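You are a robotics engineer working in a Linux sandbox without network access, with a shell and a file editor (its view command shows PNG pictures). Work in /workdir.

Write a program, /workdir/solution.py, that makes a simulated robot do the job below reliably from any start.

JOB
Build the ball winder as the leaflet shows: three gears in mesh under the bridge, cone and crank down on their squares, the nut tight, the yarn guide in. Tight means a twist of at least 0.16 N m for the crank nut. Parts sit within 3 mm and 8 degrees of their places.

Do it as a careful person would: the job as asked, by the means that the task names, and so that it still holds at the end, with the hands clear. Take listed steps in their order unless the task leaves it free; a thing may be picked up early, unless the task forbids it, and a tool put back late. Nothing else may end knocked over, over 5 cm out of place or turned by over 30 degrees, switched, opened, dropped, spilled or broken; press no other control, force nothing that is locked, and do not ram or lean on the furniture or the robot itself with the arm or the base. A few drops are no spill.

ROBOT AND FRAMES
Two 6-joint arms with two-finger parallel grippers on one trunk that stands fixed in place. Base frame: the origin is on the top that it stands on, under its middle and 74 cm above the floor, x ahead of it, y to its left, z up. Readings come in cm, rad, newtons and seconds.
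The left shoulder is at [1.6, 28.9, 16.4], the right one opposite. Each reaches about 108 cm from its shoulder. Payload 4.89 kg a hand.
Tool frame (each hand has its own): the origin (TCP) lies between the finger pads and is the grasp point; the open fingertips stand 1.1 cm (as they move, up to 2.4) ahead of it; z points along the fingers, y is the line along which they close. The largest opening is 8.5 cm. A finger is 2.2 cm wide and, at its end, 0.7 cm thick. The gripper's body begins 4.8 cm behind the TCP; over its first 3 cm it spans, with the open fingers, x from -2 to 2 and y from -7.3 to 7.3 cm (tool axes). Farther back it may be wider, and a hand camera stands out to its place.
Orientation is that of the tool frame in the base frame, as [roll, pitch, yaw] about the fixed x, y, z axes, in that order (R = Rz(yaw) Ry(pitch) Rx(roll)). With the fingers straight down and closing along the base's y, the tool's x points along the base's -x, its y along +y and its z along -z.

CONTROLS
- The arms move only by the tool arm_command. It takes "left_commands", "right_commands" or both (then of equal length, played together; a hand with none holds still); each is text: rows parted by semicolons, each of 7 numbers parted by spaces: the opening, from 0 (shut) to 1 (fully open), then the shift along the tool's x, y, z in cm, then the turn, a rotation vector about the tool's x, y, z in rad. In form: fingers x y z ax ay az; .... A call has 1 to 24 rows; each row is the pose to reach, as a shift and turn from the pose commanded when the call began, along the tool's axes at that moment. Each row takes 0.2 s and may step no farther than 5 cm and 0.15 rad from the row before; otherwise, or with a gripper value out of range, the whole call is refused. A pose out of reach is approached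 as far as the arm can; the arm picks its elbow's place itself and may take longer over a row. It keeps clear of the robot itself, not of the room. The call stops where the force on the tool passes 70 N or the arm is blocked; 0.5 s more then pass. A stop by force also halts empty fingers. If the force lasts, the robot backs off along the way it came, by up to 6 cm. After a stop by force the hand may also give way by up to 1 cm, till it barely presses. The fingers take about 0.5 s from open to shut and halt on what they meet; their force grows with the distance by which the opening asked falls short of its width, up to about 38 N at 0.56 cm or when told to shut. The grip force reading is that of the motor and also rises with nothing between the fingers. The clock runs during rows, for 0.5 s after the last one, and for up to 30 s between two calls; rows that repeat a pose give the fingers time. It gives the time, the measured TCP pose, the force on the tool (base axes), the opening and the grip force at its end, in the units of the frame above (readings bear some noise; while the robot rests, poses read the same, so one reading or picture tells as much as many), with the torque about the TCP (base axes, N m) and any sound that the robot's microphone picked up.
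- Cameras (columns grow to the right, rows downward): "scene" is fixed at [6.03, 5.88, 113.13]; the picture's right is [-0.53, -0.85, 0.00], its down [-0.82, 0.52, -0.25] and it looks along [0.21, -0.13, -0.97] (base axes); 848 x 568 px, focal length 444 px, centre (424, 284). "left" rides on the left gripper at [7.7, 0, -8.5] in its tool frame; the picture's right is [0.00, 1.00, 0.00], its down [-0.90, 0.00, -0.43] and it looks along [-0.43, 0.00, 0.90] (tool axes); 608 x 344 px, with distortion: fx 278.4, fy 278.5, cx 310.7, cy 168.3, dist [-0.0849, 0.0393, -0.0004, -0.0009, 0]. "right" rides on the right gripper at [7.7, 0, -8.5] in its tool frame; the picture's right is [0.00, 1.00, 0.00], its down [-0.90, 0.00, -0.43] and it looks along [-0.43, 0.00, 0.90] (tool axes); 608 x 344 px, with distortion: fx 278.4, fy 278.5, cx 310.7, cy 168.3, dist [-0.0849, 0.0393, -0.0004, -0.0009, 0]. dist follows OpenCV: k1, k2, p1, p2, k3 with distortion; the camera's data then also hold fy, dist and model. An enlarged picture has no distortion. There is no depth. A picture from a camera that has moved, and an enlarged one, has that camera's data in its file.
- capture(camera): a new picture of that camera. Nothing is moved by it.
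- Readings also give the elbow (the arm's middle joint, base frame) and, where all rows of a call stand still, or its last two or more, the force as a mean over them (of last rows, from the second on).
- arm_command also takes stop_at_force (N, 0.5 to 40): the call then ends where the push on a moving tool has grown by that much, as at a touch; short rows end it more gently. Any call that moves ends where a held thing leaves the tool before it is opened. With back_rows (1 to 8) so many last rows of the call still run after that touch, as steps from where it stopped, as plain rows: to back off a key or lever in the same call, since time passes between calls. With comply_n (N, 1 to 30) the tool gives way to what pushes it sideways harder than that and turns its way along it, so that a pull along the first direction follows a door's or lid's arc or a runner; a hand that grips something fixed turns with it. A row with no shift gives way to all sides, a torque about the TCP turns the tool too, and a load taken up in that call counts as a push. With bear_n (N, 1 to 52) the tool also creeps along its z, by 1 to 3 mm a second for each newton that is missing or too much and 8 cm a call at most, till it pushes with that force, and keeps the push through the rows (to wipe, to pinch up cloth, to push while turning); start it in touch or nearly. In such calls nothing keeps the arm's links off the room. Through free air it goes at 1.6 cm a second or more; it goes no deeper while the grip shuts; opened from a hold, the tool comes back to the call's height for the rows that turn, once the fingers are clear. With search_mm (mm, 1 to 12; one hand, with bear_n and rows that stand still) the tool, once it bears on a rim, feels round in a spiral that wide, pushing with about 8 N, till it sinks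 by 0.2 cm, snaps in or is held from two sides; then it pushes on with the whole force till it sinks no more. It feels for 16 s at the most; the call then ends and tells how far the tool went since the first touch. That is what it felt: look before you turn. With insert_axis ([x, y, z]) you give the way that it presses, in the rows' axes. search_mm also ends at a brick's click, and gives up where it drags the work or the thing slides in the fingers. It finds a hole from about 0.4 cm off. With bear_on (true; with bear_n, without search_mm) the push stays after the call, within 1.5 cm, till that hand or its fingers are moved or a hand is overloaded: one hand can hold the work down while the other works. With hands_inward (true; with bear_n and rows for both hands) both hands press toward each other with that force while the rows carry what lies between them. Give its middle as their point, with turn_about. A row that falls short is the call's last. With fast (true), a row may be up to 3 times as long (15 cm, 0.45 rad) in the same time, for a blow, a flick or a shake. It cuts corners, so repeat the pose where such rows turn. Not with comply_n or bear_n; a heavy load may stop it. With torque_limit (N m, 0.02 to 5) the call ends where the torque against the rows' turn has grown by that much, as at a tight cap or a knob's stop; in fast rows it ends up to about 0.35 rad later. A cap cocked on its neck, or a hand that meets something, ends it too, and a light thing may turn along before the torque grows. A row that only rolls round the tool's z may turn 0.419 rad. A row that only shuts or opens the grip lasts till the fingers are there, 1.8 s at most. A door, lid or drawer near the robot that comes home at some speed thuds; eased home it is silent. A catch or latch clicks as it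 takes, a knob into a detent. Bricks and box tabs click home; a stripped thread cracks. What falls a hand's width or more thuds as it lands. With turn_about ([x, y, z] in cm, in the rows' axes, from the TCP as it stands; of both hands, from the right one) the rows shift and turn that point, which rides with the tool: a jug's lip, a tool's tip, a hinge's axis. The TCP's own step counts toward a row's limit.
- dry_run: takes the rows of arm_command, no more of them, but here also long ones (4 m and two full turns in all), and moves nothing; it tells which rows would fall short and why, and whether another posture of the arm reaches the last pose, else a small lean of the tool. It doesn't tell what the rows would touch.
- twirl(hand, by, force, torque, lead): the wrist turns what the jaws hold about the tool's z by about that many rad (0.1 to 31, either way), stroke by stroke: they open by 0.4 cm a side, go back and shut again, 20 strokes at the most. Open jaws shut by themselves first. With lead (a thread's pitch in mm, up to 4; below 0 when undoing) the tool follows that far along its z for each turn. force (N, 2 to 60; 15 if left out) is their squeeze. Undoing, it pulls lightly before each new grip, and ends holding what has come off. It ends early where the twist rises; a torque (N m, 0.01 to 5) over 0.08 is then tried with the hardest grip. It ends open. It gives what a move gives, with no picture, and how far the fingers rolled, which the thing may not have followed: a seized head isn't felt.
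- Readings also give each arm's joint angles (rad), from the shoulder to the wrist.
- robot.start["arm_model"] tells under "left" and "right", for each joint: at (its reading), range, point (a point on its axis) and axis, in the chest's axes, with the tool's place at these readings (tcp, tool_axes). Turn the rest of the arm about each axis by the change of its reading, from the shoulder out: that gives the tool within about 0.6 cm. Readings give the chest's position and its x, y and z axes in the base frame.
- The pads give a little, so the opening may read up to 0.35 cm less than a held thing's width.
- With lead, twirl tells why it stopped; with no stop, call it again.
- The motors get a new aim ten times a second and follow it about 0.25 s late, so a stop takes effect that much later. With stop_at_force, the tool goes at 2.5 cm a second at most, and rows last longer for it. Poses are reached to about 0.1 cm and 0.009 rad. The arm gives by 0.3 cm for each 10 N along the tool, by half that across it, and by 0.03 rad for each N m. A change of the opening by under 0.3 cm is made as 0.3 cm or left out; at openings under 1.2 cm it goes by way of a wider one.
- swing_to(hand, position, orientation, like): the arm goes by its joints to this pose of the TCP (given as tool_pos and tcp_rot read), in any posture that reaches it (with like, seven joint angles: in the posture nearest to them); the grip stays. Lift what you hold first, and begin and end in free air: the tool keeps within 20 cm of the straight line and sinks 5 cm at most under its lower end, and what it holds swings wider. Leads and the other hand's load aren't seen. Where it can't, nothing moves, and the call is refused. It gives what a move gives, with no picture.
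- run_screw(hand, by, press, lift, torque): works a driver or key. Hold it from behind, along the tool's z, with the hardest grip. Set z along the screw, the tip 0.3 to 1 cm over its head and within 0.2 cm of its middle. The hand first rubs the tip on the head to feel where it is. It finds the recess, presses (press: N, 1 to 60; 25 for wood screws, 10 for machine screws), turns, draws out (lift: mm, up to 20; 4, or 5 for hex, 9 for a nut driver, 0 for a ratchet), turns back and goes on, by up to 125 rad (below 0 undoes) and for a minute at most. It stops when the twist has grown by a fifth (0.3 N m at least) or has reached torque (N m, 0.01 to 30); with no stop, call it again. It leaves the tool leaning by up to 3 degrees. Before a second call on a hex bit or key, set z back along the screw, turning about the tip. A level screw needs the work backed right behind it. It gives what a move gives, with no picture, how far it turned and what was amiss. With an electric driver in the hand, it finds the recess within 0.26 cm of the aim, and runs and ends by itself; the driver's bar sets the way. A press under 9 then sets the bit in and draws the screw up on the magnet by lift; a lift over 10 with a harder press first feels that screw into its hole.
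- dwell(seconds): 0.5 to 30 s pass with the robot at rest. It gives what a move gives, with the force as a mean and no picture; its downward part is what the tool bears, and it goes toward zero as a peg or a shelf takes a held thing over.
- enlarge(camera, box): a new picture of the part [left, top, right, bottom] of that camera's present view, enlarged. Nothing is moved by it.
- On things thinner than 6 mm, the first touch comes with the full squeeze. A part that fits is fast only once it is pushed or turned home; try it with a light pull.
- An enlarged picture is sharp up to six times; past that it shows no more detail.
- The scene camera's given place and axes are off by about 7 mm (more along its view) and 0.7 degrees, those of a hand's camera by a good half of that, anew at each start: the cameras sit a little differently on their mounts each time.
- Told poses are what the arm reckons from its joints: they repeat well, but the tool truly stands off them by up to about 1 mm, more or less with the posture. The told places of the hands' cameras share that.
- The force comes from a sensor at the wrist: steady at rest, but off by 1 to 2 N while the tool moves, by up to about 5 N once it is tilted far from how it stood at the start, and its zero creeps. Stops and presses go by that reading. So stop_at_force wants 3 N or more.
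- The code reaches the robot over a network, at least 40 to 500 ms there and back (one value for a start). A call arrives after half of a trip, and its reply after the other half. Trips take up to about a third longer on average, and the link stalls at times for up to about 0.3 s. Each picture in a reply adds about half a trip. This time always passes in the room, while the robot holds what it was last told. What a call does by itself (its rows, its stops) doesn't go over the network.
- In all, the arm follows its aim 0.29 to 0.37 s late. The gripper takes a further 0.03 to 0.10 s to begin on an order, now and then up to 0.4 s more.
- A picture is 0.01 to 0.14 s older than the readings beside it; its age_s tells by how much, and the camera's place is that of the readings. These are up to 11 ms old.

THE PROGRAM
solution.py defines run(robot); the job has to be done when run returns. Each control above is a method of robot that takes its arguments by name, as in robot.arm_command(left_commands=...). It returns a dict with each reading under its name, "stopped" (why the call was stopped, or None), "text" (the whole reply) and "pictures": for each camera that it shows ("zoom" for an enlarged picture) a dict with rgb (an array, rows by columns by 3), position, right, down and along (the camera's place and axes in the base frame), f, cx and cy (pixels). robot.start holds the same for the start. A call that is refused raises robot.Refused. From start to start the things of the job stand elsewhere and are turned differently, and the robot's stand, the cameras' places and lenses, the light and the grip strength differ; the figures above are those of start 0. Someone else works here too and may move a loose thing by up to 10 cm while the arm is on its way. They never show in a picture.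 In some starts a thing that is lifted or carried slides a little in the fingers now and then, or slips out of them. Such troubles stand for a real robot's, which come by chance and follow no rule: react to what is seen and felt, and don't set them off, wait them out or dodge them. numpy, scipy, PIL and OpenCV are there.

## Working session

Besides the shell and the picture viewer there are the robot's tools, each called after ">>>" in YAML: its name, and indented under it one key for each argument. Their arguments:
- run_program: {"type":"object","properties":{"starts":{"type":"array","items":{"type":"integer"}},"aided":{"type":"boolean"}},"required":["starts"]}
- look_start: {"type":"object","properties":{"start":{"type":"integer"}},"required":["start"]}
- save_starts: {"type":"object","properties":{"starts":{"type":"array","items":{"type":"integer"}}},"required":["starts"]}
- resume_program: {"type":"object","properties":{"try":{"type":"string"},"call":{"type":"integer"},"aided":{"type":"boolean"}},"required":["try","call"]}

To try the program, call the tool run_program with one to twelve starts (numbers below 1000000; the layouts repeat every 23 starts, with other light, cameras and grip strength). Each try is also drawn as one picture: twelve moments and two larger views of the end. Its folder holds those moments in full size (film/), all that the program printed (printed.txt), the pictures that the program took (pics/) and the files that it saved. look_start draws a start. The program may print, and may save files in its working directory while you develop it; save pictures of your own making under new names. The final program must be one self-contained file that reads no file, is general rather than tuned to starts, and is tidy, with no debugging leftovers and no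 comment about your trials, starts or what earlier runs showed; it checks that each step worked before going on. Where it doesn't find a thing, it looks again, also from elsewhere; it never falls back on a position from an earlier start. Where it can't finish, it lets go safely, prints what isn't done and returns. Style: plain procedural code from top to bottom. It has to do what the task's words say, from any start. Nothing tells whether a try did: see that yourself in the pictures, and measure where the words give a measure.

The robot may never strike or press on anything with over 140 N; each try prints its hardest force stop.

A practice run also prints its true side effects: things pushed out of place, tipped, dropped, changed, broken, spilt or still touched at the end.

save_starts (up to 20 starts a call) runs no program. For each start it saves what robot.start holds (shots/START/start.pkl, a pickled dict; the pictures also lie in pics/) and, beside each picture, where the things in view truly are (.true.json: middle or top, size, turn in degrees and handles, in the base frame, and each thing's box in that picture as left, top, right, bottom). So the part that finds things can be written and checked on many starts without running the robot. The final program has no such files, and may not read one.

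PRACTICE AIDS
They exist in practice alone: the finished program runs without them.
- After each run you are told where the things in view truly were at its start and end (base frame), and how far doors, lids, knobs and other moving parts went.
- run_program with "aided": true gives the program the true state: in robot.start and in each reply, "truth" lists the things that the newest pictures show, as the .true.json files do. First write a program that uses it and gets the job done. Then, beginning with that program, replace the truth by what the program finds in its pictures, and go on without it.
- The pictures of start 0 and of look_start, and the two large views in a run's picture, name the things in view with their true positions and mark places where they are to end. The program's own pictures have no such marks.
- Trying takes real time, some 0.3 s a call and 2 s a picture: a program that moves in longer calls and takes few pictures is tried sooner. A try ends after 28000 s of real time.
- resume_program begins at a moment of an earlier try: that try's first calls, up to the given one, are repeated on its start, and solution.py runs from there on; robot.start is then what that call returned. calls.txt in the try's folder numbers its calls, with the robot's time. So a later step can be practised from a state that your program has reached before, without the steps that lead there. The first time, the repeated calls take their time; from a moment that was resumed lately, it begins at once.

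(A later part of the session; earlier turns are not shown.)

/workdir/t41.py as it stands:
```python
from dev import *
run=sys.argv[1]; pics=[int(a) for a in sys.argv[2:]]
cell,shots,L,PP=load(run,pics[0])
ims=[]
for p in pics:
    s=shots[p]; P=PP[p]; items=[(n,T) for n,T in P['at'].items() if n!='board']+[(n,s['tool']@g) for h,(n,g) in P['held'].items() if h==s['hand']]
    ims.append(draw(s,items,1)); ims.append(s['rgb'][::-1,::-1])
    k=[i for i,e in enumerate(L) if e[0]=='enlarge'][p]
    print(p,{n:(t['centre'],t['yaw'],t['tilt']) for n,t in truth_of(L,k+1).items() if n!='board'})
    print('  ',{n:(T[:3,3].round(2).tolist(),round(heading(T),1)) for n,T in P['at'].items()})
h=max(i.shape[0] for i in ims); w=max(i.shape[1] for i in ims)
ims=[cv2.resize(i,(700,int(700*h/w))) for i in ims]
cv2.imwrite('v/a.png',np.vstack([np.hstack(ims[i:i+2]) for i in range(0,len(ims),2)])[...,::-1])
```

```bash
cd /workdir && grep -n "calibrate\|cal rms\|follow_base" runs/032_start97/notes.txt | cut -c1-170 | (head -12; echo ...; tail -50 | head -32); python3 t41.py runs/032_start97 161 163 192 | cut -c1-400
```

```text
3:cal rms 0.26 ['0.68', '0.79', '0.72']
4:= calibrate  right -> True [-0.0857, 0.0362, -0.0484, -0.0079, 0.0029, -0.0001] base (22.71 2.00 0.00 h0.1 t0.0) 
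5:cal rms 0.13 ['0.71', '0.81', '0.69']
6:= calibrate  left -> True [-0.1488, -0.0194, -0.2477, -0.0058, -0.0013, -0.0003] base (22.64 1.93 0.00 h0.2 t0.0) 
30:    = follow_base  [pic12] -> True (22.64 1.97 0.00 h0.1 t0.0) sup 0.61 
38:    = follow_base  [pic14] -> True (22.67 1.97 0.01 h0.3 t0.0) sup 0.80 
60:    = follow_base  [pic18] -> True (22.71 1.97 0.01 h0.3 t0.0) sup 0.68 
67:    = follow_base  [pic20] -> True (22.66 1.94 -0.00 h0.3 t0.0) sup 0.72 
157:    = follow_base  [pic34] -> True (22.63 1.97 -0.00 h0.2 t0.0) sup 0.87 
167:    = follow_base  [pic36] -> True (22.62 1.98 0.00 h0.2 t0.0) sup 0.90 
180:    = follow_base  [pic38] -> True (22.62 1.99 0.00 h0.2 t0.0) sup 0.88 
190:    = follow_base  [pic40] -> True (22.65 2.00 0.00 h0.3 t0.0) sup 0.89 
...
161 {'large': ([22.5, 8.6, 4.7], 92.0, 0), 'idler': ([22.3, 2.2, 3.5], 175.0, 0), 'small': ([22.1, -2.0, 4.7], -57.0, 0), 'bridge': ([22.3, 4.2, 5.4], -92.0, 0), 'cone': ([37.9, -15.9, 4.9], -95.0, 0), 'crank': ([20.2, 8.8, 11.9], 178.0, 0), 'guide': ([28.8, -29.1, 6.5], -90.0, 0), 'nut': ([25.0, -28.8, 1.9], -117.0, 0), 'base': ([22.2, 2.4, 4.7], -92.0, 0)}
   {'base': ([22.17, 2.37, 0.02], np.float64(-2.1)), 'board': ([30.69, 1.99, -0.0], np.float64(0.1)), 'guide': ([28.75, -29.01, 1.3], np.float64(90.1)), 'cone': ([37.71, -15.66, 0.9], np.float64(0.0)), 'nut': ([25.05, -28.55, 0.9], np.float64(11.2)), 'large': ([22.43, 8.58, 2.48], np.float64(-2.4)), 'idler': ([22.15, 2.21, 2.45], np.float64(-41.4)), 'small': ([22.01, -2.02, 2.52], np.float64(123.3
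163 {'large': ([22.5, 8.6, 4.7], 88.0, 0), 'idler': ([22.3, 2.2, 3.5], 176.0, 0), 'small': ([22.1, -2.0, 4.7], -57.0, 0), 'bridge': ([22.3, 4.2, 5.4], -92.0, 0), 'cone': ([37.9, -15.9, 4.9], -95.0, 0), 'crank': ([20.1, 8.7, 8.0], 178.0, 4), 'guide': ([28.8, -29.1, 6.5], -90.0, 0), 'nut': ([25.0, -28.8, 1.9], -117.0, 0), 'base': ([22.2, 2.4, 4.7], -92.0, 0)}
   {'base': ([22.19, 2.4, 0.02], np.float64(-2.2)), 'board': ([30.69, 1.99, -0.0], np.float64(0.1)), 'guide': ([28.75, -29.01, 1.3], np.float64(90.1)), 'cone': ([37.71, -15.66, 0.9], np.float64(0.0)), 'nut': ([25.05, -28.55, 0.9], np.float64(11.2)), 'large': ([22.45, 8.62, 2.47], np.float64(-2.5)), 'idler': ([22.17, 2.25, 2.44], np.float64(-41.6)), 'small': ([22.01, -1.99, 2.51], np.float64(123.2)
192 {'large': ([22.5, 8.6, 4.7], 83.0, 0), 'idler': ([22.2, 2.2, 3.5], -178.0, 0), 'small': ([22.1, -2.0, 4.7], -60.0, 0), 'bridge': ([22.3, 4.2, 5.4], -92.0, 0), 'cone': ([37.9, -15.9, 4.9], -95.0, 0), 'crank': ([20.2, 8.6, 11.8], 178.0, 0), 'guide': ([28.8, -29.1, 6.5], -90.0, 0), 'nut': ([25.0, -28.8, 1.9], -117.0, 0), 'base': ([22.2, 2.4, 4.7], -92.0, 0)}
   {'base': ([21.9, 2.41, 0.02], np.float64(-2.3)), 'board': ([30.69, 1.99, -0.0], np.float64(0.1)), 'guide': ([28.75, -29.01, 1.3], np.float64(90.1)), 'cone': ([37.71, -15.66, 0.9], np.float64(0.0)), 'nut': ([25.05, -28.55, 0.9], np.float64(11.2)), 'large': ([22.18, 8.62, 2.47], np.float64(-2.6)), 'idler': ([21.88, 2.25, 2.44], np.float64(-41.7)), 'small': ([21.71, -1.99, 2.51], np.float64(123.1)
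```

View /workdir/v/a.png

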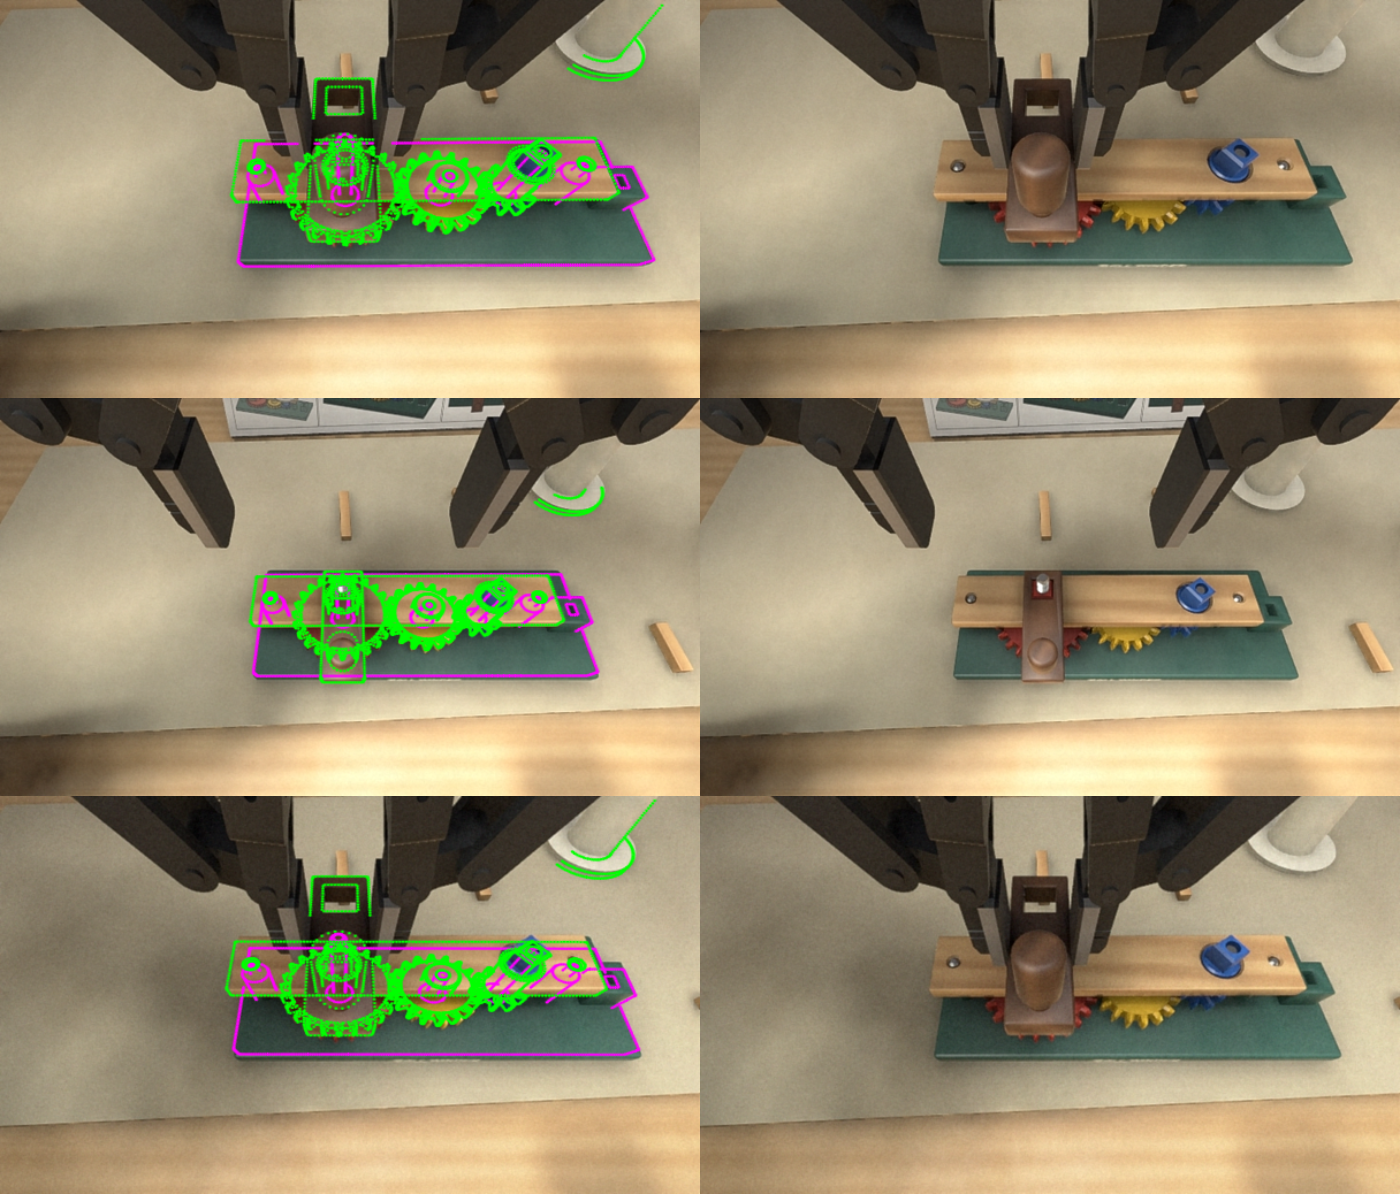

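```bash
cd /workdir && ls && wc -l src/*.py && cat build.sh && cat devdrop.py && cat devtail.py
```

```text
base1.pkl
base_lib.py
bench.pkl
bench.py
bench_out.pkl
build.sh
bv.py
cal1.pkl
dev.py
devdrop.py
devlib.py
devtail.py
dr.sh
dry.pkl
e1.py
e10.py
e2.py
e3.py
e4.py
e5.py
e6.py
e7.py
e8.py
e9.py
ed.py
ev.sh
feat.pkl
last.sh
mkbench.py
mkresume.py
mont.py
nt.sh
nut_29.pkl
nut_37.pkl
o1.txt
o2.txt
pics
prof.out
runs
shots
solution.py
src
src_026
src_028
src_028pre
src_031
start0
sup.py
t1.py
t10.py
t11.py
t12.py
t13.py
t14.py
t15.py
t16.py
t17.py
t18.py
t19.py
t2.py
t20.py
t21.py
t22.py
t23.py
t24.py
t25.py
t26.py
t27.py
t28.py
t29.py
t3.py
t30.py
t31.py
t32.py
t33.py
t34.py
t35.py
t36.py
t37.py
t38.py
t39.py
t4.py
t40.py
t41.py
t5.py
t6.py
t7.py
t8.py
t9.py
tab.py
v
v.png
x1.py
x2.py
x3.py
  173 src/a_geom.py
   86 src/b_parts.py
  183 src/c_fit.py
  126 src/d_arm.py
  192 src/e_room.py
  133 src/f_find.py
  245 src/g_look.py
  175 src/h_task.py
  123 src/i_hold.py
  176 src/j_fit.py
   50 src/k_run.py
 1662 total
#!/bin/bash
cd /workdir; cat src/*.py "$@" > solution.py; python3 -m pyflakes solution.py 2>/dev/null; python3 -c "compile(open('solution.py').read(),'s','exec')"


# ---- development only: forced drops
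_SALT, _CHANCE = 2, 0.5
_DROP = dict(armed=False, rng=None, count={})
_fit_part0, _move0, _do_step0 = fit_part, move, do_step
def fit_part(cell, name, plan):
    if _DROP["rng"] is None:
        _DROP["rng"] = np.random.default_rng([_SALT, int(cell["robot"].start["pictures"]["left"]["rgb"].sum())])
    _DROP["armed"] = _DROP["rng"].random() < _CHANCE and _DROP["count"].get(name, 0) < 2
    try: return _fit_part0(cell, name, plan)
    finally: _DROP["armed"] = False
def move(cell, hand, goals, width=None, length=4.6, **options):
    if not (_DROP["armed"] and hand in cell["held"] and not options):
        return _move0(cell, hand, goals, width, length, **options)
    _DROP["armed"] = False; name = cell["held"][hand][0]; _DROP["count"][name] = _DROP["count"].get(name, 0) + 1
    steps = in_steps(cell["aim"][hand], goals, length)
    dist = np.cumsum([0.01 + np.linalg.norm(a[:2, 3] - b[:2, 3]) for a, b in zip([cell["aim"][hand]] + steps, steps)])
    k = int(np.searchsorted(dist, dist[-1] * min(0.9999, 1.1 * _DROP["rng"].random() ** 0.7)))
    if k > 12: _move0(cell, hand, steps[:k - 12], None, length); steps, k = steps[k - 12:], 12
    steps = (steps + [steps[-1]] * 5)[:k + 4]
    rows = as_rows(cell["aim"][hand], steps)[1:]
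    w = cell["now"][hand + "_width"] + 1.5
    text = ";".join(as_commands(hand, [r], 0.0 if i < max(0, k - 1) else w)[hand + "_commands"] for i, r in enumerate(rows))
    take_reply(cell, hand, cell["robot"].arm_command(**{hand + "_commands": text}))
    _move0(cell, hand, [cell["aim"][hand]], 0.0)
    cell["robot"].dwell(seconds=1.5)
    _say("DROP", name, "from", steps[k][:3, 3], "truth", _true(cell, name, hand))
    cell["now"] = dict(cell["now"], stopped="dev drop")
    return False
def do_step(cell, name):
    try: ok = _do_step0(cell, name)
    except Exception:
        _say(_tb.format_exc()); print(_tb.format_exc()[-200:]); ok = False
    if not ok:
        print("FAILED", name)
        if cell["held"]: return False
        if name in ("large", "idler", "small", "crank") or 1: cell["at"].setdefault(name, shift(0, 0, -50))
    return True

def _true(cell, name, hand="left"):
    full = dict(bridge="gear bridge", cone="winding cone", crank="winder crank", nut="crank nut", guide="yarn guide").get(name, name + " gear")
    for cam in (hand, "scene", OTHER[hand]):
        for t in cell["robot"].capture(camera=cam).get("truth") or []:
            if t["name"] == full: return "%s tilt %s yaw %s" % (t["centre"], t["tilt"], t["yaw"])


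# ---- development only
import pickle, time as _time, traceback as _tb
_LOG, _NOTES, _PICS = [], [], []
np.set_printoptions(suppress=True, linewidth=170, precision=2)
_DEPTH = [0]
def _say(*a):
    _NOTES.append("  " * _DEPTH[0] + " ".join(str(x) for x in a))
    if globals().get("_ECHO"): print(_NOTES[-1], flush=True)
def _p(T):
    return "(%.2f %.2f %.2f h%.1f t%.1f)" % (*T[:3, 3], heading(T) if T[2, 2] > 0 else heading(T @ turn((0, 1, 0), 180)), tilt_of(T) if T[2, 2] > -0.3 else 180 - tilt_of(T))
def _f(x):
    if isinstance(x, np.ndarray) and x.shape == (4, 4): return _p(x)
    if isinstance(x, dict):
        if "robot" in x: return ""
        if "rgb" in x: return "pic%s" % x.get("n")
        if "ready" in x and "direct" in x: return "plan[%s direct=%s cost=%.1f w=%.1f/%.1f G=%s]" % (x["hand"], x["direct"], x["cost"], x["opening"], x["wide"], _p(x["pose"]))
        return "{}"
    if isinstance(x, (list, tuple)): return "[" + " ".join(_f(y) for y in x[:4]) + "]" if not (len(x) and isinstance(x[0], np.ndarray) and x[0].shape[1:] == (4,) and x[0].shape != (4, 4)) else ""
    if isinstance(x, (float, np.floating)): return "%.2f" % x
    return str(x)
class _Rec:
    def __init__(s, robot):
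        s.r = robot; s.start = robot.start; s.Refused = robot.Refused; s.n = 0; s.t = 0
        _LOG.append(("start", {}, dict(robot.start)))
    def __getattr__(s, name):
        f = getattr(s.r, name)
        def call(**kw):
            s.n += 1
            try:
                out = f(**kw)
            except s.Refused as e:
                _LOG.append((name, kw, ("refused", str(e)))); _say("REFUSED", name, e); raise
            _LOG.append((name, kw, dict(out))); s.t = out.get("time", s.t)
            h = "left" if "left_commands" in kw or kw.get("hand") == "left" else "right"
            if name == "dry_run":
                if "short" in out["text"]: _say("dry:", out["text"][:150].replace("\n", " "))
            elif name in ("twirl", "arm_command") and (out.get("stopped") or len(kw) > 1):
                _say("#%d t=%.0f %s %s" % (s.n, s.t, name, {k: v for k, v in kw.items() if "commands" not in k}), out[h + "_tool_pos"], "F", out[h + "_ft_force"], "M", out[h + "_moment"], "w", out[h + "_width"], "|", (out.get("stopped") or "").replace("stopped in ", "")[:75],
                     [l for l in out["text"].split("\n") if not l.startswith(("left", "right", "time", "chest")) and "stopped" not in l])
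            return out
        return call
def _trace(name, after=None, nest=True):
    f = globals().get(name)
    if f is None: return
    def g(*a, **k):
        args = " ".join(_f(x) for x in a)
        if nest: _say(">", name, args, "#%d t=%.0f" % (_R[0].n, _R[0].t))
        _DEPTH[0] += nest; t = _time.process_time()
        try: out = f(*a, **k)
        finally: _DEPTH[0] -= nest
        t = _time.process_time() - t
        _say("<" if nest else "=", name, "" if nest else args, "->", _f(out), after(out, *a) if after else "", "(%.0fs)" % t if t > 3 else "")
        return out
    globals()[name] = g
_take = take
def take(cell, hand, *a, **k):
    s = _take(cell, hand, *a, **k); s["n"] = len(_PICS)
    _PICS.append(dict(call=_R[0].n, shot={k: v for k, v in s.items() if k not in ("lab", "rgb")}, at=dict(cell["at"]), held=dict(cell["held"]), done=list(cell["done"]), mount=dict(cell["mount"]), what=a[:1]))
    return s
for _n in ("do_step", "look_for", "close_in", "take_hold", "lift", "fit_part", "put_down", "sits_right", "tighten", "lose", "push_home", "twist_on_nut"): _trace(_n)
for _n in ("locate", "find_board"): _trace(_n, nest=False)
_trace("calibrate", lambda o, c, h: "%s base %s" % (to_vector(c["mount"][h]).round(4).tolist(), _p(c["at"]["base"])), False)
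_trace("follow_base", lambda o, c, s: "%s sup %.2f" % (_p(c["at"]["base"]), edge_support(SHAPES["base"], c["at"]["base"], s, sight_blocks(c, s, "base"))), False)
_trace("sightings", nest=False)
_trace("follow_crank", lambda o, c, s: _p(c["at"]["crank"]), False)
for _n in ("search_near", "confirm"): _trace(_n)
_trace("is_seated", lambda o, c, n, *a: "off %s" % (to_vector(inv(nearest_seat(c, n, c["at"][n])) @ c["at"][n]) * (1, 1, 1, 57, 57, 57)).round(2), False)
_lsq = least_squares
def least_squares(*a, **k):
    out = _lsq(*a, **k); _say("cal rms %.2f" % np.sqrt(np.mean(out.fun ** 2)), ["%.2f" % edge_support(SHAPES["base"], k["args"][0] if 0 else shift(*out.x[6:8]) @ k["args"][0] @ spin(out.x[8]), [dict(s[0], pose=s[0]["told"] @ from_vector(out.x))]) for s in k["args"][1]]); return out
_refined = refined
def refined(name, T, shots, *a, **k):
    out = _refined(name, T, shots, *a, **k)
    if _tb.extract_stack()[-2].name not in ("locate", "calibrate"):
        _say("refined", name, _f(shots), "%.2f" % out[0], _p(out[1]), "by", (apply(out[1], SHAPES[name]["middle"]) - apply(T, SHAPES[name]["middle"])), np.degrees(to_vector(out[1] @ inv(T))[3:]))
    return out
_run = run
_R = []
def run(robot):
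    t0 = _time.process_time(); _R.append(_Rec(robot))
    if "_ST" in globals(): _LOG[0] = ("start", {}, dict(_ST["start"], **_ST["now"]))
    try:
        _run(_R[0])
    except Exception:
        _say(_tb.format_exc()); print(_tb.format_exc()[-400:])
    finally:
        print("cpu %.0f s, pictures %d" % (_time.process_time() - t0, len(_PICS)))
        for e in _LOG:
            if isinstance(e[2], dict) and e[0] == "enlarge": e[2]["pictures"] = {"zoom": dict(e[2]["pictures"]["zoom"])}
        pickle.dump(_LOG, open("log.pkl", "wb")); pickle.dump(_PICS, open("shots.pkl", "wb")); open("notes.txt", "w").write("\n".join(_NOTES) + "\n")
```

```bash
cd /workdir && cat src/a_geom.py src/b_parts.py src/c_fit.py
```

```text
from functools import lru_cache
from heapq import heappop, heappush
from itertools import islice, product

import cv2
import numpy as np
from scipy.optimize import least_squares
from scipy.spatial import ConvexHull
from scipy.spatial.distance import cdist
from scipy.spatial.transform import Rotation

# ---------------------------------------------------------------- poses (4 x 4, cm, degrees)

UP = np.array([0.0, 0.0, 1.0])


def unit(v):
    return np.asarray(v, float) / max(np.linalg.norm(v), 1e-12)


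def pose(place=(0, 0, 0), axes=np.eye(3)):
    T = np.eye(4)
    T[:3, :3], T[:3, 3] = axes, place
    return T


def shift(x=0.0, y=0.0, z=0.0):
    return pose((x, y, z))


def turn(axis, degrees):
    return pose(axes=cv2.Rodrigues(unit(axis) * np.radians(degrees))[0])


def spin(degrees):
    return turn(UP, degrees)


def inv(T):
    return pose(-T[:3, :3].T @ T[:3, 3], T[:3, :3].T)


def apply(T, points):
    return np.asarray(points, float) @ T[:3, :3].T + T[:3, 3]


def from_vector(v):
    return pose(v[:3], cv2.Rodrigues(np.array(v[3:6], float))[0])


def to_vector(T):
    return np.r_[T[:3, 3], Rotation.from_matrix(T[:3, :3]).as_rotvec()]


def angle_between(a, b):
    return np.degrees(np.arccos(np.clip(unit(a) @ unit(b), -1, 1)))


def tilt_of(T):
    return angle_between(T[:3, 2], UP)


def heading(T):
    return np.degrees(np.arctan2(T[1, 0] - T[0, 1], T[0, 0] + T[1, 1]))


def wrap(degrees, period=360.0):
    return (degrees + period / 2) % period - period / 2


def leaning_to(direction):
    """The shortest turn that brings the z axis into this direction."""
    axis = np.cross(UP, direction)
    return turn(axis if np.linalg.norm(axis) > 1e-9 else (1, 0, 0), angle_between(UP, direction))


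# ---------------------------------------------------------------- shapes

def ring(radius, z, x=0.0, y=0.0, n=36):
    a = np.arange(n) * 2 * np.pi / n
    return np.c_[x + radius * np.cos(a), y + radius * np.sin(a), np.full(n, z)]


def rect(half_x, half_y, z, x=0.0, y=0.0):
    return np.array([[x + a * half_x, y + b * half_y, z] for a, b in ((1, 1), (-1, 1), (-1, -1), (1, -1))])


def lathe(profile, x=0.0, y=0.0, n=36):
    return np.vstack([ring(radius, z, x, y, n) for radius, z in profile])


def block(half_x, half_y, low, high, x=0.0, y=0.0):
    return np.vstack([rect(half_x, half_y, low, x, y), rect(half_x, half_y, high, x, y)])


def grown(points, r):
    ways = np.array([unit(np.array(v) - 1.0) for v in np.ndindex(3, 3, 3) if v != (1, 1, 1)])
    return (np.array(points)[:, None] + r * ways).reshape(-1, 3)


def rounded(half_x, half_y, low, high, r, x=0.0, y=0.0):
    return grown(block(half_x - r, half_y - r, low + r, high - r, x, y), r)


def planes_of(points):
    return np.unique(ConvexHull(points).equations.round(6), axis=0)


def thinned(points, spacing):
    return points[np.unique(np.round(points / spacing), axis=0, return_index=True)[1]]


def make_shape(solids, smooth=(), rims=(), bulk=None, spacing=0.15):
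    """A thing made of convex solids (smooth ones show no creases) and the rims of holes (points, normal, depth).

    Points along its edges are matched to pictures; its bulk is a plainer outline that hides and hinders others."""
    edges = []
    for k, points in enumerate([*solids, *smooth]):
        hull = ConvexHull(points)
        face, side = np.nonzero(hull.neighbors > np.arange(len(hull.neighbors))[:, None])
        n1, n2 = hull.equations[face, :3], hull.equations[hull.neighbors[face, side], :3]
        a, b = (points[hull.simplices[face, (side + s) % 3]] for s in (1, 2))
        bend = (n1 * n2).sum(1)
        edges.append(np.c_[a, b, n1, n2, (bend < 0.9) & (k < len(solids)), 0 * bend][bend < 0.99999])
    for points, normal, depth in rims:
        edges.append(np.c_[points, np.roll(points, 1, 0), np.tile((*normal, *normal, 1, depth), (len(points), 1))])
    edges = np.vstack(edges)
    span = edges[:, 3:6] - edges[:, :3]
    length = np.linalg.norm(span, axis=1)
    count = np.maximum(1, np.round(length / spacing)).astype(int)
    own = np.repeat(np.arange(len(edges)), count)
    part = (np.concatenate([np.arange(c) for c in count]) + 0.5) / count[own]
    point, n1, n2 = edges[own, :3] + span[own] * part[:, None], edges[own, 6:9], edges[own, 9:12]
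    planes, bend = [planes_of(p) for p in [*solids, *smooth]], (n1 * n2).sum(1, keepdims=True)
    beyond = [point + 0.02 * (a - bend * b) - 0.002 * b for a, b in ((n1, n2), (n2, n1))]
    real = (bend[:, 0] > 0.9) | (np.minimum(*(clearance(planes, p) for p in beyond)) > 0)
    own, point, n1, n2 = own[real], point[real], n1[real], n2[real]
    corners = np.vstack([*solids, *smooth])
    low, high, bulk = corners.min(0), corners.max(0), bulk or [*solids, *smooth]
    return dict(point=point, tangent=span[own] / length[own, None], n1=n1, n2=n2, sharp=edges[own, 12] > 0,
                level1=(point * n1).sum(1), level2=(point * n2).sum(1),
                weight=np.minimum(1.0, length[own] / count[own] / spacing),
                lifted=point + (0.012 + edges[own, 13:] / 2) * (n1 + n2),
                planes=planes, corners=corners[ConvexHull(corners).vertices],
                lumps=bulk, bulk=[planes_of(p) for p in bulk], skin=thinned(point, 0.4),
                middle=(low + high) / 2, size=np.linalg.norm(high - low), longest=np.eye(3)[np.argmax(high - low)])


def move_planes(T, solids):
    return [planes @ inv(T) for planes in solids]


def stacked(solids):
    return np.vstack(solids).astype(np.float32), np.cumsum([0] + [len(p) for p in solids[:-1]])


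def crosses(solids, starts, ends):
    """Which of the lines from starts to ends pass through one of the solids."""
    planes, first = stacked(solids)
    height = planes[:, :3] @ starts.T.astype(np.float32) + planes[:, 3:]
    rate = planes[:, :3] @ (ends - starts).T.astype(np.float32)
    t = -height / np.where(np.abs(rate) < 1e-9, np.float32(1e-9), rate)
    enter = np.maximum.reduceat(np.where(rate <= -1e-9, t, 0), first)
    leave = np.minimum.reduceat(np.where(rate > -1e-9, t, 1), first)
    return (np.maximum(enter, 0) < np.minimum(leave, 1)).any(0)


def clearance(solids, points):
    """How far each point stays outside all of the solids (below 0: inside one)."""
    planes, first = stacked(solids)
    return np.maximum.reduceat(planes[:, :3] @ points.T.astype(np.float32) + planes[:, 3:], first).min(0)


# ---------------------------------------------------------------- the kit

BOARD_TOP = 0.9
AXLES = dict(large=6.22, idler=-0.16, small=-4.44)
TEETH = dict(large=24, idler=18, small=10)
DOWELS = (-7.62, 11.32)
SOCKET = -11.23
STAND, RESTS = (-2.0, -31.0), (3.5, 0.0)
THREAD_START, THREAD_END, PITCH = 8.05, 7.25, 0.125
TIGHT = 0.16


def board_shape():
    rests = [rounded(2.9, 0.5, 0.7, 1.7, 0.08, RESTS[0], y) for y in (-6.0, 6.0)]
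    strips = [rounded(2.0, 0.5, 0.7, 1.7, 0.08, -11.5, y) for y in (-19.5, -24.2)]
    return make_shape([], [block(16, 41, 0, BOARD_TOP), rounded(1.3, 1.8, 0.7, 2.7, 0.08, *STAND), *rests, *strips],
                      spacing=0.4)


def base_shape():
    pins = [(y, 0.9, 2.4, 0.4, top) for y, top in zip(AXLES.values(), (8.5, 4.8, 7.0))]
    pins += [(y, 0.8, 5.0, 0.3, 5.9) for y in DOWELS]
    solids, bulk = [], [block(4.79, 13.0, BOARD_TOP, 2.1), block(1.2, 1.2, 2.0, 3.97, 0, SOCKET)]
    for y, foot, shoulder, radius, top in pins:
        solids += [lathe([(foot, 2.05), (foot, shoulder)], 0, y),
                   lathe([(radius, shoulder - 0.03), (radius, top - 0.16), (radius - 0.12, top)], 0, y, 24)]
        bulk += [lathe([(foot, 2.05), (foot, shoulder)], 0, y, 12), lathe([(radius, 2.05), (radius, top)], 0, y, 8)]
    smooth = [rounded(4.79, 13.0, BOARD_TOP, 2.1, 0.1), rounded(1.2, 1.2, 1.5, 3.97, 0.1, 0, SOCKET)]
    return make_shape(solids, smooth, [(rect(0.5, 0.31, 3.97, 0, SOCKET), UP, 0)], bulk)


def gear_shape(teeth, hub, top):
    root, tip = 0.15 * teeth - 0.35, 0.15 * teeth + 0.27
    flank = [(root - 0.06, 0.24), (root + 0.25, 0.215), (tip, 0.07)]
    tooth = np.array([(x, s * y, z) for x, y in flank for s in (1, -1) for z in (0.16, 0.84)]
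                     + [(x, s * 0.075, z) for x in (root - 0.06, tip - 0.03) for s in (1, -1) for z in (0, 1)])
    solids = [lathe([(root, 0), (root, 1)], n=48), lathe([(1.1, 0.95), (1.1, hub - 0.1), (1.0, hub)])]
    solids += [apply(spin(360 * k / teeth), tooth) for k in range(teeth)]
    bulk = [lathe([(tip, 0), (tip, 1)], n=20), lathe([(1.1, 0), (1.1, hub)], n=12)]
    if top > hub:
        solids.append(np.vstack([block(0.7, 0.7, hub - 0.05, top - 0.155), rect(0.58, 0.58, top)]))
        bulk.append(solids[-1])
    return make_shape(solids, [], [(ring(0.42, top, n=24), UP, 0)], bulk, 0.12)


def bridge_shape():
    holes = [(-9.47, 0.34), (9.47, 0.34), (-6.28, 1.18), (4.36, 1.18)]
    rims = [(ring(r + more, z, 0, y), UP, 0.9 - z) for y, r in holes for more, z in ((0.12, 0.9), (0, 0.76))]
    return make_shape([], [rounded(1.89, 10.66, 0, 0.9, 0.1)], rims, spacing=0.2)


def crank_shape():
    knob = lathe([(0.33, 1.18), (0.81, 2.2), (0.81, 4.2), (0.62, 4.4)], 5.04, 0, 24)
    rims = [(rect(0.78, 0.78, 1.2), UP, 0), (rect(0.82, 0.82, 0), -UP, 0)]
    return make_shape([], [rounded(3.7, 1.3, 0, 1.2, 0.1, 2.35), knob], rims)


def nut_shape():
    knurl, boss = [(0.9, 0.45), (1.45, 0.58), (1.45, 1.7), (1.245, 1.9)], lathe([(0.89, 0), (0.89, 0.5)], n=24)
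    rims = [(ring(0.51, 1.9, n=16), UP, 0), (ring(0.51, 0, n=16), -UP, 0)]
    solids = [apply(spin(way), lathe(knurl, n=8)) for way in (11.25, -11.25)]
    return make_shape([*solids, boss], [], rims, [0.97 * lathe(knurl, n=16), boss], 0.08)


def cone_shape():
    outline = [[(4.0, 0), (4.0, 0.5)], [(2.14, 0.48), (1.75, 7.6), (1.41, 8.0)]]
    rims = [(ring(2.16, 0.5), UP, 0), (ring(1.76, 7.6), UP, 0)]
    rims += [(rect(0.83, 0.83, 0), -UP, 0), (rect(0.72, 0.72, 0.15), -UP, 0.15)]
    return make_shape([lathe(p, n=48) for p in outline], [], rims, [lathe(p, n=16) for p in outline], 0.2)


def guide_shape():
    wire = ring(0.19, 0, 0.9, 0, 8)[:, [0, 2, 1]]
    bead = np.vstack([wire, apply(spin(30), wire)])
    eye = [apply(shift(0, 0, 9.35) @ turn((1, 0, 0), 90) @ spin(30 * k), bead) for k in range(12)]
    post = [rounded(0.69, 0.6, 1.43, 8.37, 0.08), np.vstack([rect(0.4, 0.18, 0), block(0.49, 0.28, 0.1, 1.45)])]
    return make_shape([], post + eye, bulk=post + [np.vstack(eye)])


SHAPES = dict(board=board_shape(), base=base_shape(), large=gear_shape(24, 3.6, 4.8), idler=gear_shape(18, 2.4, 2.4),
              small=gear_shape(10, 3.6, 4.8), bridge=bridge_shape(), crank=crank_shape(), nut=nut_shape(),
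              cone=cone_shape(), guide=guide_shape())
SQUARE = make_shape([np.vstack([block(0.7, 0.7, 3.6, 4.645), rect(0.58, 0.58, 4.8)])], spacing=0.1)
STEPS = ("large", "idler", "small", "bridge", "crank", "nut", "cone", "guide")




# ---------------------------------------------------------------- fitting shapes to pictures

def project(shot, points):
    q = apply(inv(shot["pose"]), points)
    return q[..., :2] / np.maximum(q[..., 2:], 0.5) * shot["f"] + (shot["cx"], shot["cy"])


def rays(shot, pixels):
    pixels = np.atleast_2d(pixels)
    way = np.c_[(pixels - (shot["cx"], shot["cy"])) / shot["f"], np.ones(len(pixels))] @ shot["pose"][:3, :3].T
    return way / np.linalg.norm(way, axis=1, keepdims=True)


def on_level(shot, pixels, z):
    way, eye = rays(shot, pixels), shot["pose"][:3, 3]
    return eye + way * ((z - eye[2]) / np.minimum(way[:, 2], -1e-3))[:, None]


def in_picture(shot, uv, border=3):
    height, width = shot["rgb"].shape[:2]
    return ((uv > border) & (uv < (width - 1 - border, height - 1 - border))).all(-1)


def sample(image, uv):
    uv = uv.astype(np.float32)
    return cv2.remap(image, uv[..., 0], uv[..., 1], cv2.INTER_LINEAR, borderMode=cv2.BORDER_REPLICATE)


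def visible_edges(shape, T, shot, others=(), most=700):
    """Edge points of the shape that this picture can show: place, tangent and weight, in the shape's frame."""
    eye = apply(inv(T), shot["pose"][:3, 3])
    f1, f2 = shape["n1"] @ eye > shape["level1"], shape["n2"] @ eye > shape["level2"]
    keep = np.nonzero((f1 != f2) | (f1 & shape["sharp"]))[0]
    keep = keep[in_picture(shot, project(shot, apply(T, shape["point"][keep])))]
    stride = 1 + len(keep) // (2 * most)
    keep = keep[::stride]
    if len(keep):
        hiding = shape["planes"] + move_planes(inv(T), [*others, *shot["hiding"]])
        keep = keep[~crosses(hiding, shape["lifted"][keep], eye[None])]
    return shape["point"][keep], shape["tangent"][keep], (shape["weight"] * np.where(f1 & f2, 0.5, 1.0))[keep] * stride


def edge_profiles(shot, points, tangents, reach):
    """The change of colour across each edge point, for steps of one pixel out to the reach."""
    uv = project(shot, points)
    along = project(shot, points + 0.01 * tangents) - uv
    along /= np.linalg.norm(along, axis=1, keepdims=True) + 1e-12
    across = np.c_[-along[:, 1], along[:, 0]]
    line = uv[:, None] + np.arange(-reach - 2, reach + 3)[:, None] * across[:, None]
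    colour = sum(sample(shot["lab"], line + s * along[:, None]) for s in (-1.5, 0, 1.5)) / 3
    return np.linalg.norm(colour[:, 2:] - colour[:, :-2], axis=2) / 2, across


def match_edges(shot, points, tangents, reach):
    """For each edge point: the way across it, the offset of the picture's edge in pixels, and how clear that is."""
    slope, across = edge_profiles(shot, points, tangents, reach)
    inner, steps = slope[:, 1:-1], np.arange(-reach, reach + 1)
    peak = (inner >= slope[:, :-2]) & (inner > slope[:, 2:])
    merit = peak * inner / (inner + 4.0) * np.exp(-1.5 * (steps / reach) ** 2)
    k, n = merit.argmax(1), np.arange(len(points))
    a, b, c = slope[n, k], slope[n, k + 1], slope[n, k + 2]
    offset = steps[k] + 0.5 * (a - c) / np.minimum(a - 2 * b + c, -1e-6)
    return across, np.clip(offset, -reach, reach), peak[n, k] * b ** 2 / (b ** 2 + 6.0)


def edge_equations(shot, T, edges, reach, centre):
    """Weighted equations for a small move of the shape (a shift, and a turn about centre), in pixels."""
    points, tangents = apply(T, edges[0]), edges[1] @ T[:3, :3].T
    across, offset, clear = match_edges(shot, points, tangents, reach)
    q = apply(inv(shot["pose"]), points)
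    way = np.c_[across, -(across * q[:, :2]).sum(1) / q[:, 2]] * (shot["f"] / q[:, 2:]) @ shot["pose"][:3, :3].T
    weight = np.sqrt(edges[2] * clear / (1 + (offset / (0.35 * reach)) ** 2))
    return np.c_[way, np.cross(points - centre, way)] * weight[:, None], offset * weight


def edge_support(shape, T, shots, others=()):
    """The share of the shape's visible edges that the pictures bear out, from 0 to 1; each direction counts alike."""
    found, total = np.zeros(4), np.full(4, 1e-9)
    for shot in shots:
        points, tangents, weight = visible_edges(shape, T, shot, others)
        if len(points):
            across, offset, clear = match_edges(shot, apply(T, points), tangents @ T[:3, :3].T, 4)
            along = project(shot, apply(T, shape["middle"] + np.array([(0, 0, 0), shape["longest"]])))
            way = np.arctan2(*across.T) - np.arctan2(*(along[1] - along[0]))
            way = np.round(way * 4 / np.pi).astype(int) % 4
            found += np.bincount(way, weight * clear * np.exp(-(offset / 1.5) ** 2), 4)
            total += np.bincount(way, weight, 4)
    return np.exp(np.average(np.log(found / total + 0.05), weights=total / (total + 0.1 * total.sum()))) - 0.05


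def edge_evidence(shape, T, shots, others):
    """How much of the pictures' edges the shape accounts for, less what it claims in vain."""
    evidence = 0.0
    for shot in shots:
        points, tangents, weight = visible_edges(shape, T, shot, others, 2000)
        if len(points):
            _, offset, clear = match_edges(shot, apply(T, points), tangents @ T[:3, :3].T, 4)
            side = 0.25 * shot["f"] / np.linalg.norm(shot["pose"][:3, 3] - (0, 0, 3) - T[:3, 3] * (1, 1, 0))
            _, tile = np.unique(project(shot, apply(T, points)) // side, axis=0, return_inverse=True)
            met = np.zeros(tile.max() + 1)
            np.maximum.at(met, tile.ravel(), clear * np.exp(-(offset / 1.5) ** 2))
            evidence += (met - 0.3).sum()
    return evidence


def moved(T, step, centre):
    return pose(centre) @ from_vector(step) @ pose(-centre) @ T


def fit_edges(shape, T, shots, slack=(0.2, 0.1, 0.05), stiff=(0, 0, 0, 0, 0, 0), others=()):
    """Move the shape until its edges lie on those of the pictures; stiff holds back single ways of moving."""
    gone, stiff = np.zeros(6), np.array(stiff, float)
    for reach_cm in slack:
        edges = [visible_edges(shape, T, shot, others) for shot in shots]
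        for _ in range(3):
            centre = apply(T, shape["middle"])
            A, b = [np.diag(stiff), np.diag([8.0] * 3 + [15.0] * 3)], [-stiff * gone, np.zeros(6)]
            for shot, seen in zip(shots, edges):
                if len(seen[0]):
                    reach = max(3, int(reach_cm * shot["f"] / np.linalg.norm(centre - shot["pose"][:3, 3]) + 0.5))
                    rows, offsets = edge_equations(shot, T, seen, reach, centre)
                    A.append(rows)
                    b.append(offsets)
            step = np.linalg.lstsq(np.vstack(A), np.concatenate(b), rcond=None)[0]
            T, gone = moved(T, step, centre), gone + step
    return T


def edge_ways(shot, T, points, tangents):
    """Which of eight directions lies across each of these edge points in the picture, and its pixels to the cm."""
    along = (project(shot, apply(T, points + 0.01 * tangents)) - project(shot, apply(T, points))) / 0.01
    return np.round(np.arctan2(along[:, 0], -along[:, 1]) * 8 / np.pi).astype(int) % 8, np.hypot(*along.T)


def edge_fields(shot, scale):
    """For eight directions, how much each pixel of the shrunk picture looks like an edge across that direction.

    The edges of the things that the picture is known to show are left out."""
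    lab = cv2.resize(shot["lab"], None, fx=scale, fy=scale, interpolation=cv2.INTER_AREA)
    gx, gy = cv2.Sobel(lab, -1, 1, 0) / 8, cv2.Sobel(lab, -1, 0, 1) / 8
    total, known, fields = (gx ** 2 + gy ** 2).sum(2) + 1e-6, np.zeros((8, *lab.shape[:2]), np.uint8), []
    for shape, T, others in shot.get("known", ()):
        points, tangents, _ = visible_edges(shape, T, shot, others, 5000)
        u, v = np.minimum((project(shot, apply(T, points)) + 0.5) * scale, np.array(lab.shape[1::-1]) - 1).astype(int).T
        known[(edge_ways(shot, T, points, tangents)[0] + np.array([[-1], [0], [1]])) % 8, v, u] = 1
    crest = total / (total + 8) * np.minimum(1, 2.5 * total / cv2.dilate(total, np.ones((3, 3)))) ** 2
    for a, explained in zip(np.arange(8) * np.pi / 8, known):
        field = crest * (((gx * np.cos(a) + gy * np.sin(a)) ** 2).sum(2) / total) ** 3
        field = np.where(cv2.dilate(explained, np.ones((3, 3))), 0.25 * field, field)
        fields.append(np.pad(cv2.GaussianBlur(field.astype(np.float32), (0, 0), 0.6), 1))
    return np.array(fields)


def best_matches(shape, guesses, shot, radius, step, others=(), ways=np.eye(3)[:2], levels=(0.0,)):
    """Slide each guess along two ways, also raised by the levels, and rate how its edges meet those of the picture.

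    Gives each one's best place as (rating, pose), the best first."""
    line = np.arange(-round(radius / step), round(radius / step) + 1) * step
    grid = np.array([(a, b) for a in line for b in line if np.hypot(a, b) <= radius + step / 2]) @ ways
    middle, eye = apply(guesses[0], shape["middle"]), shot["pose"][:3, 3]
    fine = min(1.3 / step, shot["f"] / np.linalg.norm(middle - eye))
    scale = fine * np.linalg.norm(middle - eye) / shot["f"]
    field = edge_fields(shot, scale)
    busy = cv2.GaussianBlur(field.sum(0), (0, 0), 0.18 * shape["size"] * fine)
    grid = grid[np.argsort(-sample(busy, project(shot, middle + grid)[None] * scale + 1)[0])[:2500]]
    grid = np.vstack([grid + (eye - middle - grid) * level / max(1.0, eye[2] - middle[2]) for level in levels])
    offsets, found = np.float32(grid @ shot["pose"][:3, :3]).T[..., None], []
    for T in guesses:
        points, tangents, weight = visible_edges(shape, T, shot, others, 80)
        x, y, z = np.float32(apply(inv(shot["pose"]) @ T, points)).T[:, None] + offsets
        zoom = np.float32(scale * shot["f"]) / np.maximum(z, 0.5)
        u = np.clip(x * zoom + np.float32((shot["cx"] + 0.5) * scale + 1), 0, field.shape[2] - 1).astype(np.int32)
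        v = np.clip(y * zoom + np.float32((shot["cy"] + 0.5) * scale + 1), 0, field.shape[1] - 1).astype(np.int32)
        way, length = edge_ways(shot, T, points, tangents)
        weight = np.float32(weight * length * scale / fine)
        met = field.take((np.int32(way) * field.shape[1] + v) * field.shape[2] + u) @ weight
        found.append((met.max(), weight.sum(), pose(grid[met.argmax()]) @ T))
    usual = max(total for _, total, _ in found) + 4 * shape["size"]
    return sorted(((2 * met / (total + usual), T) for met, total, T in found), key=lambda match: -match[0])
```

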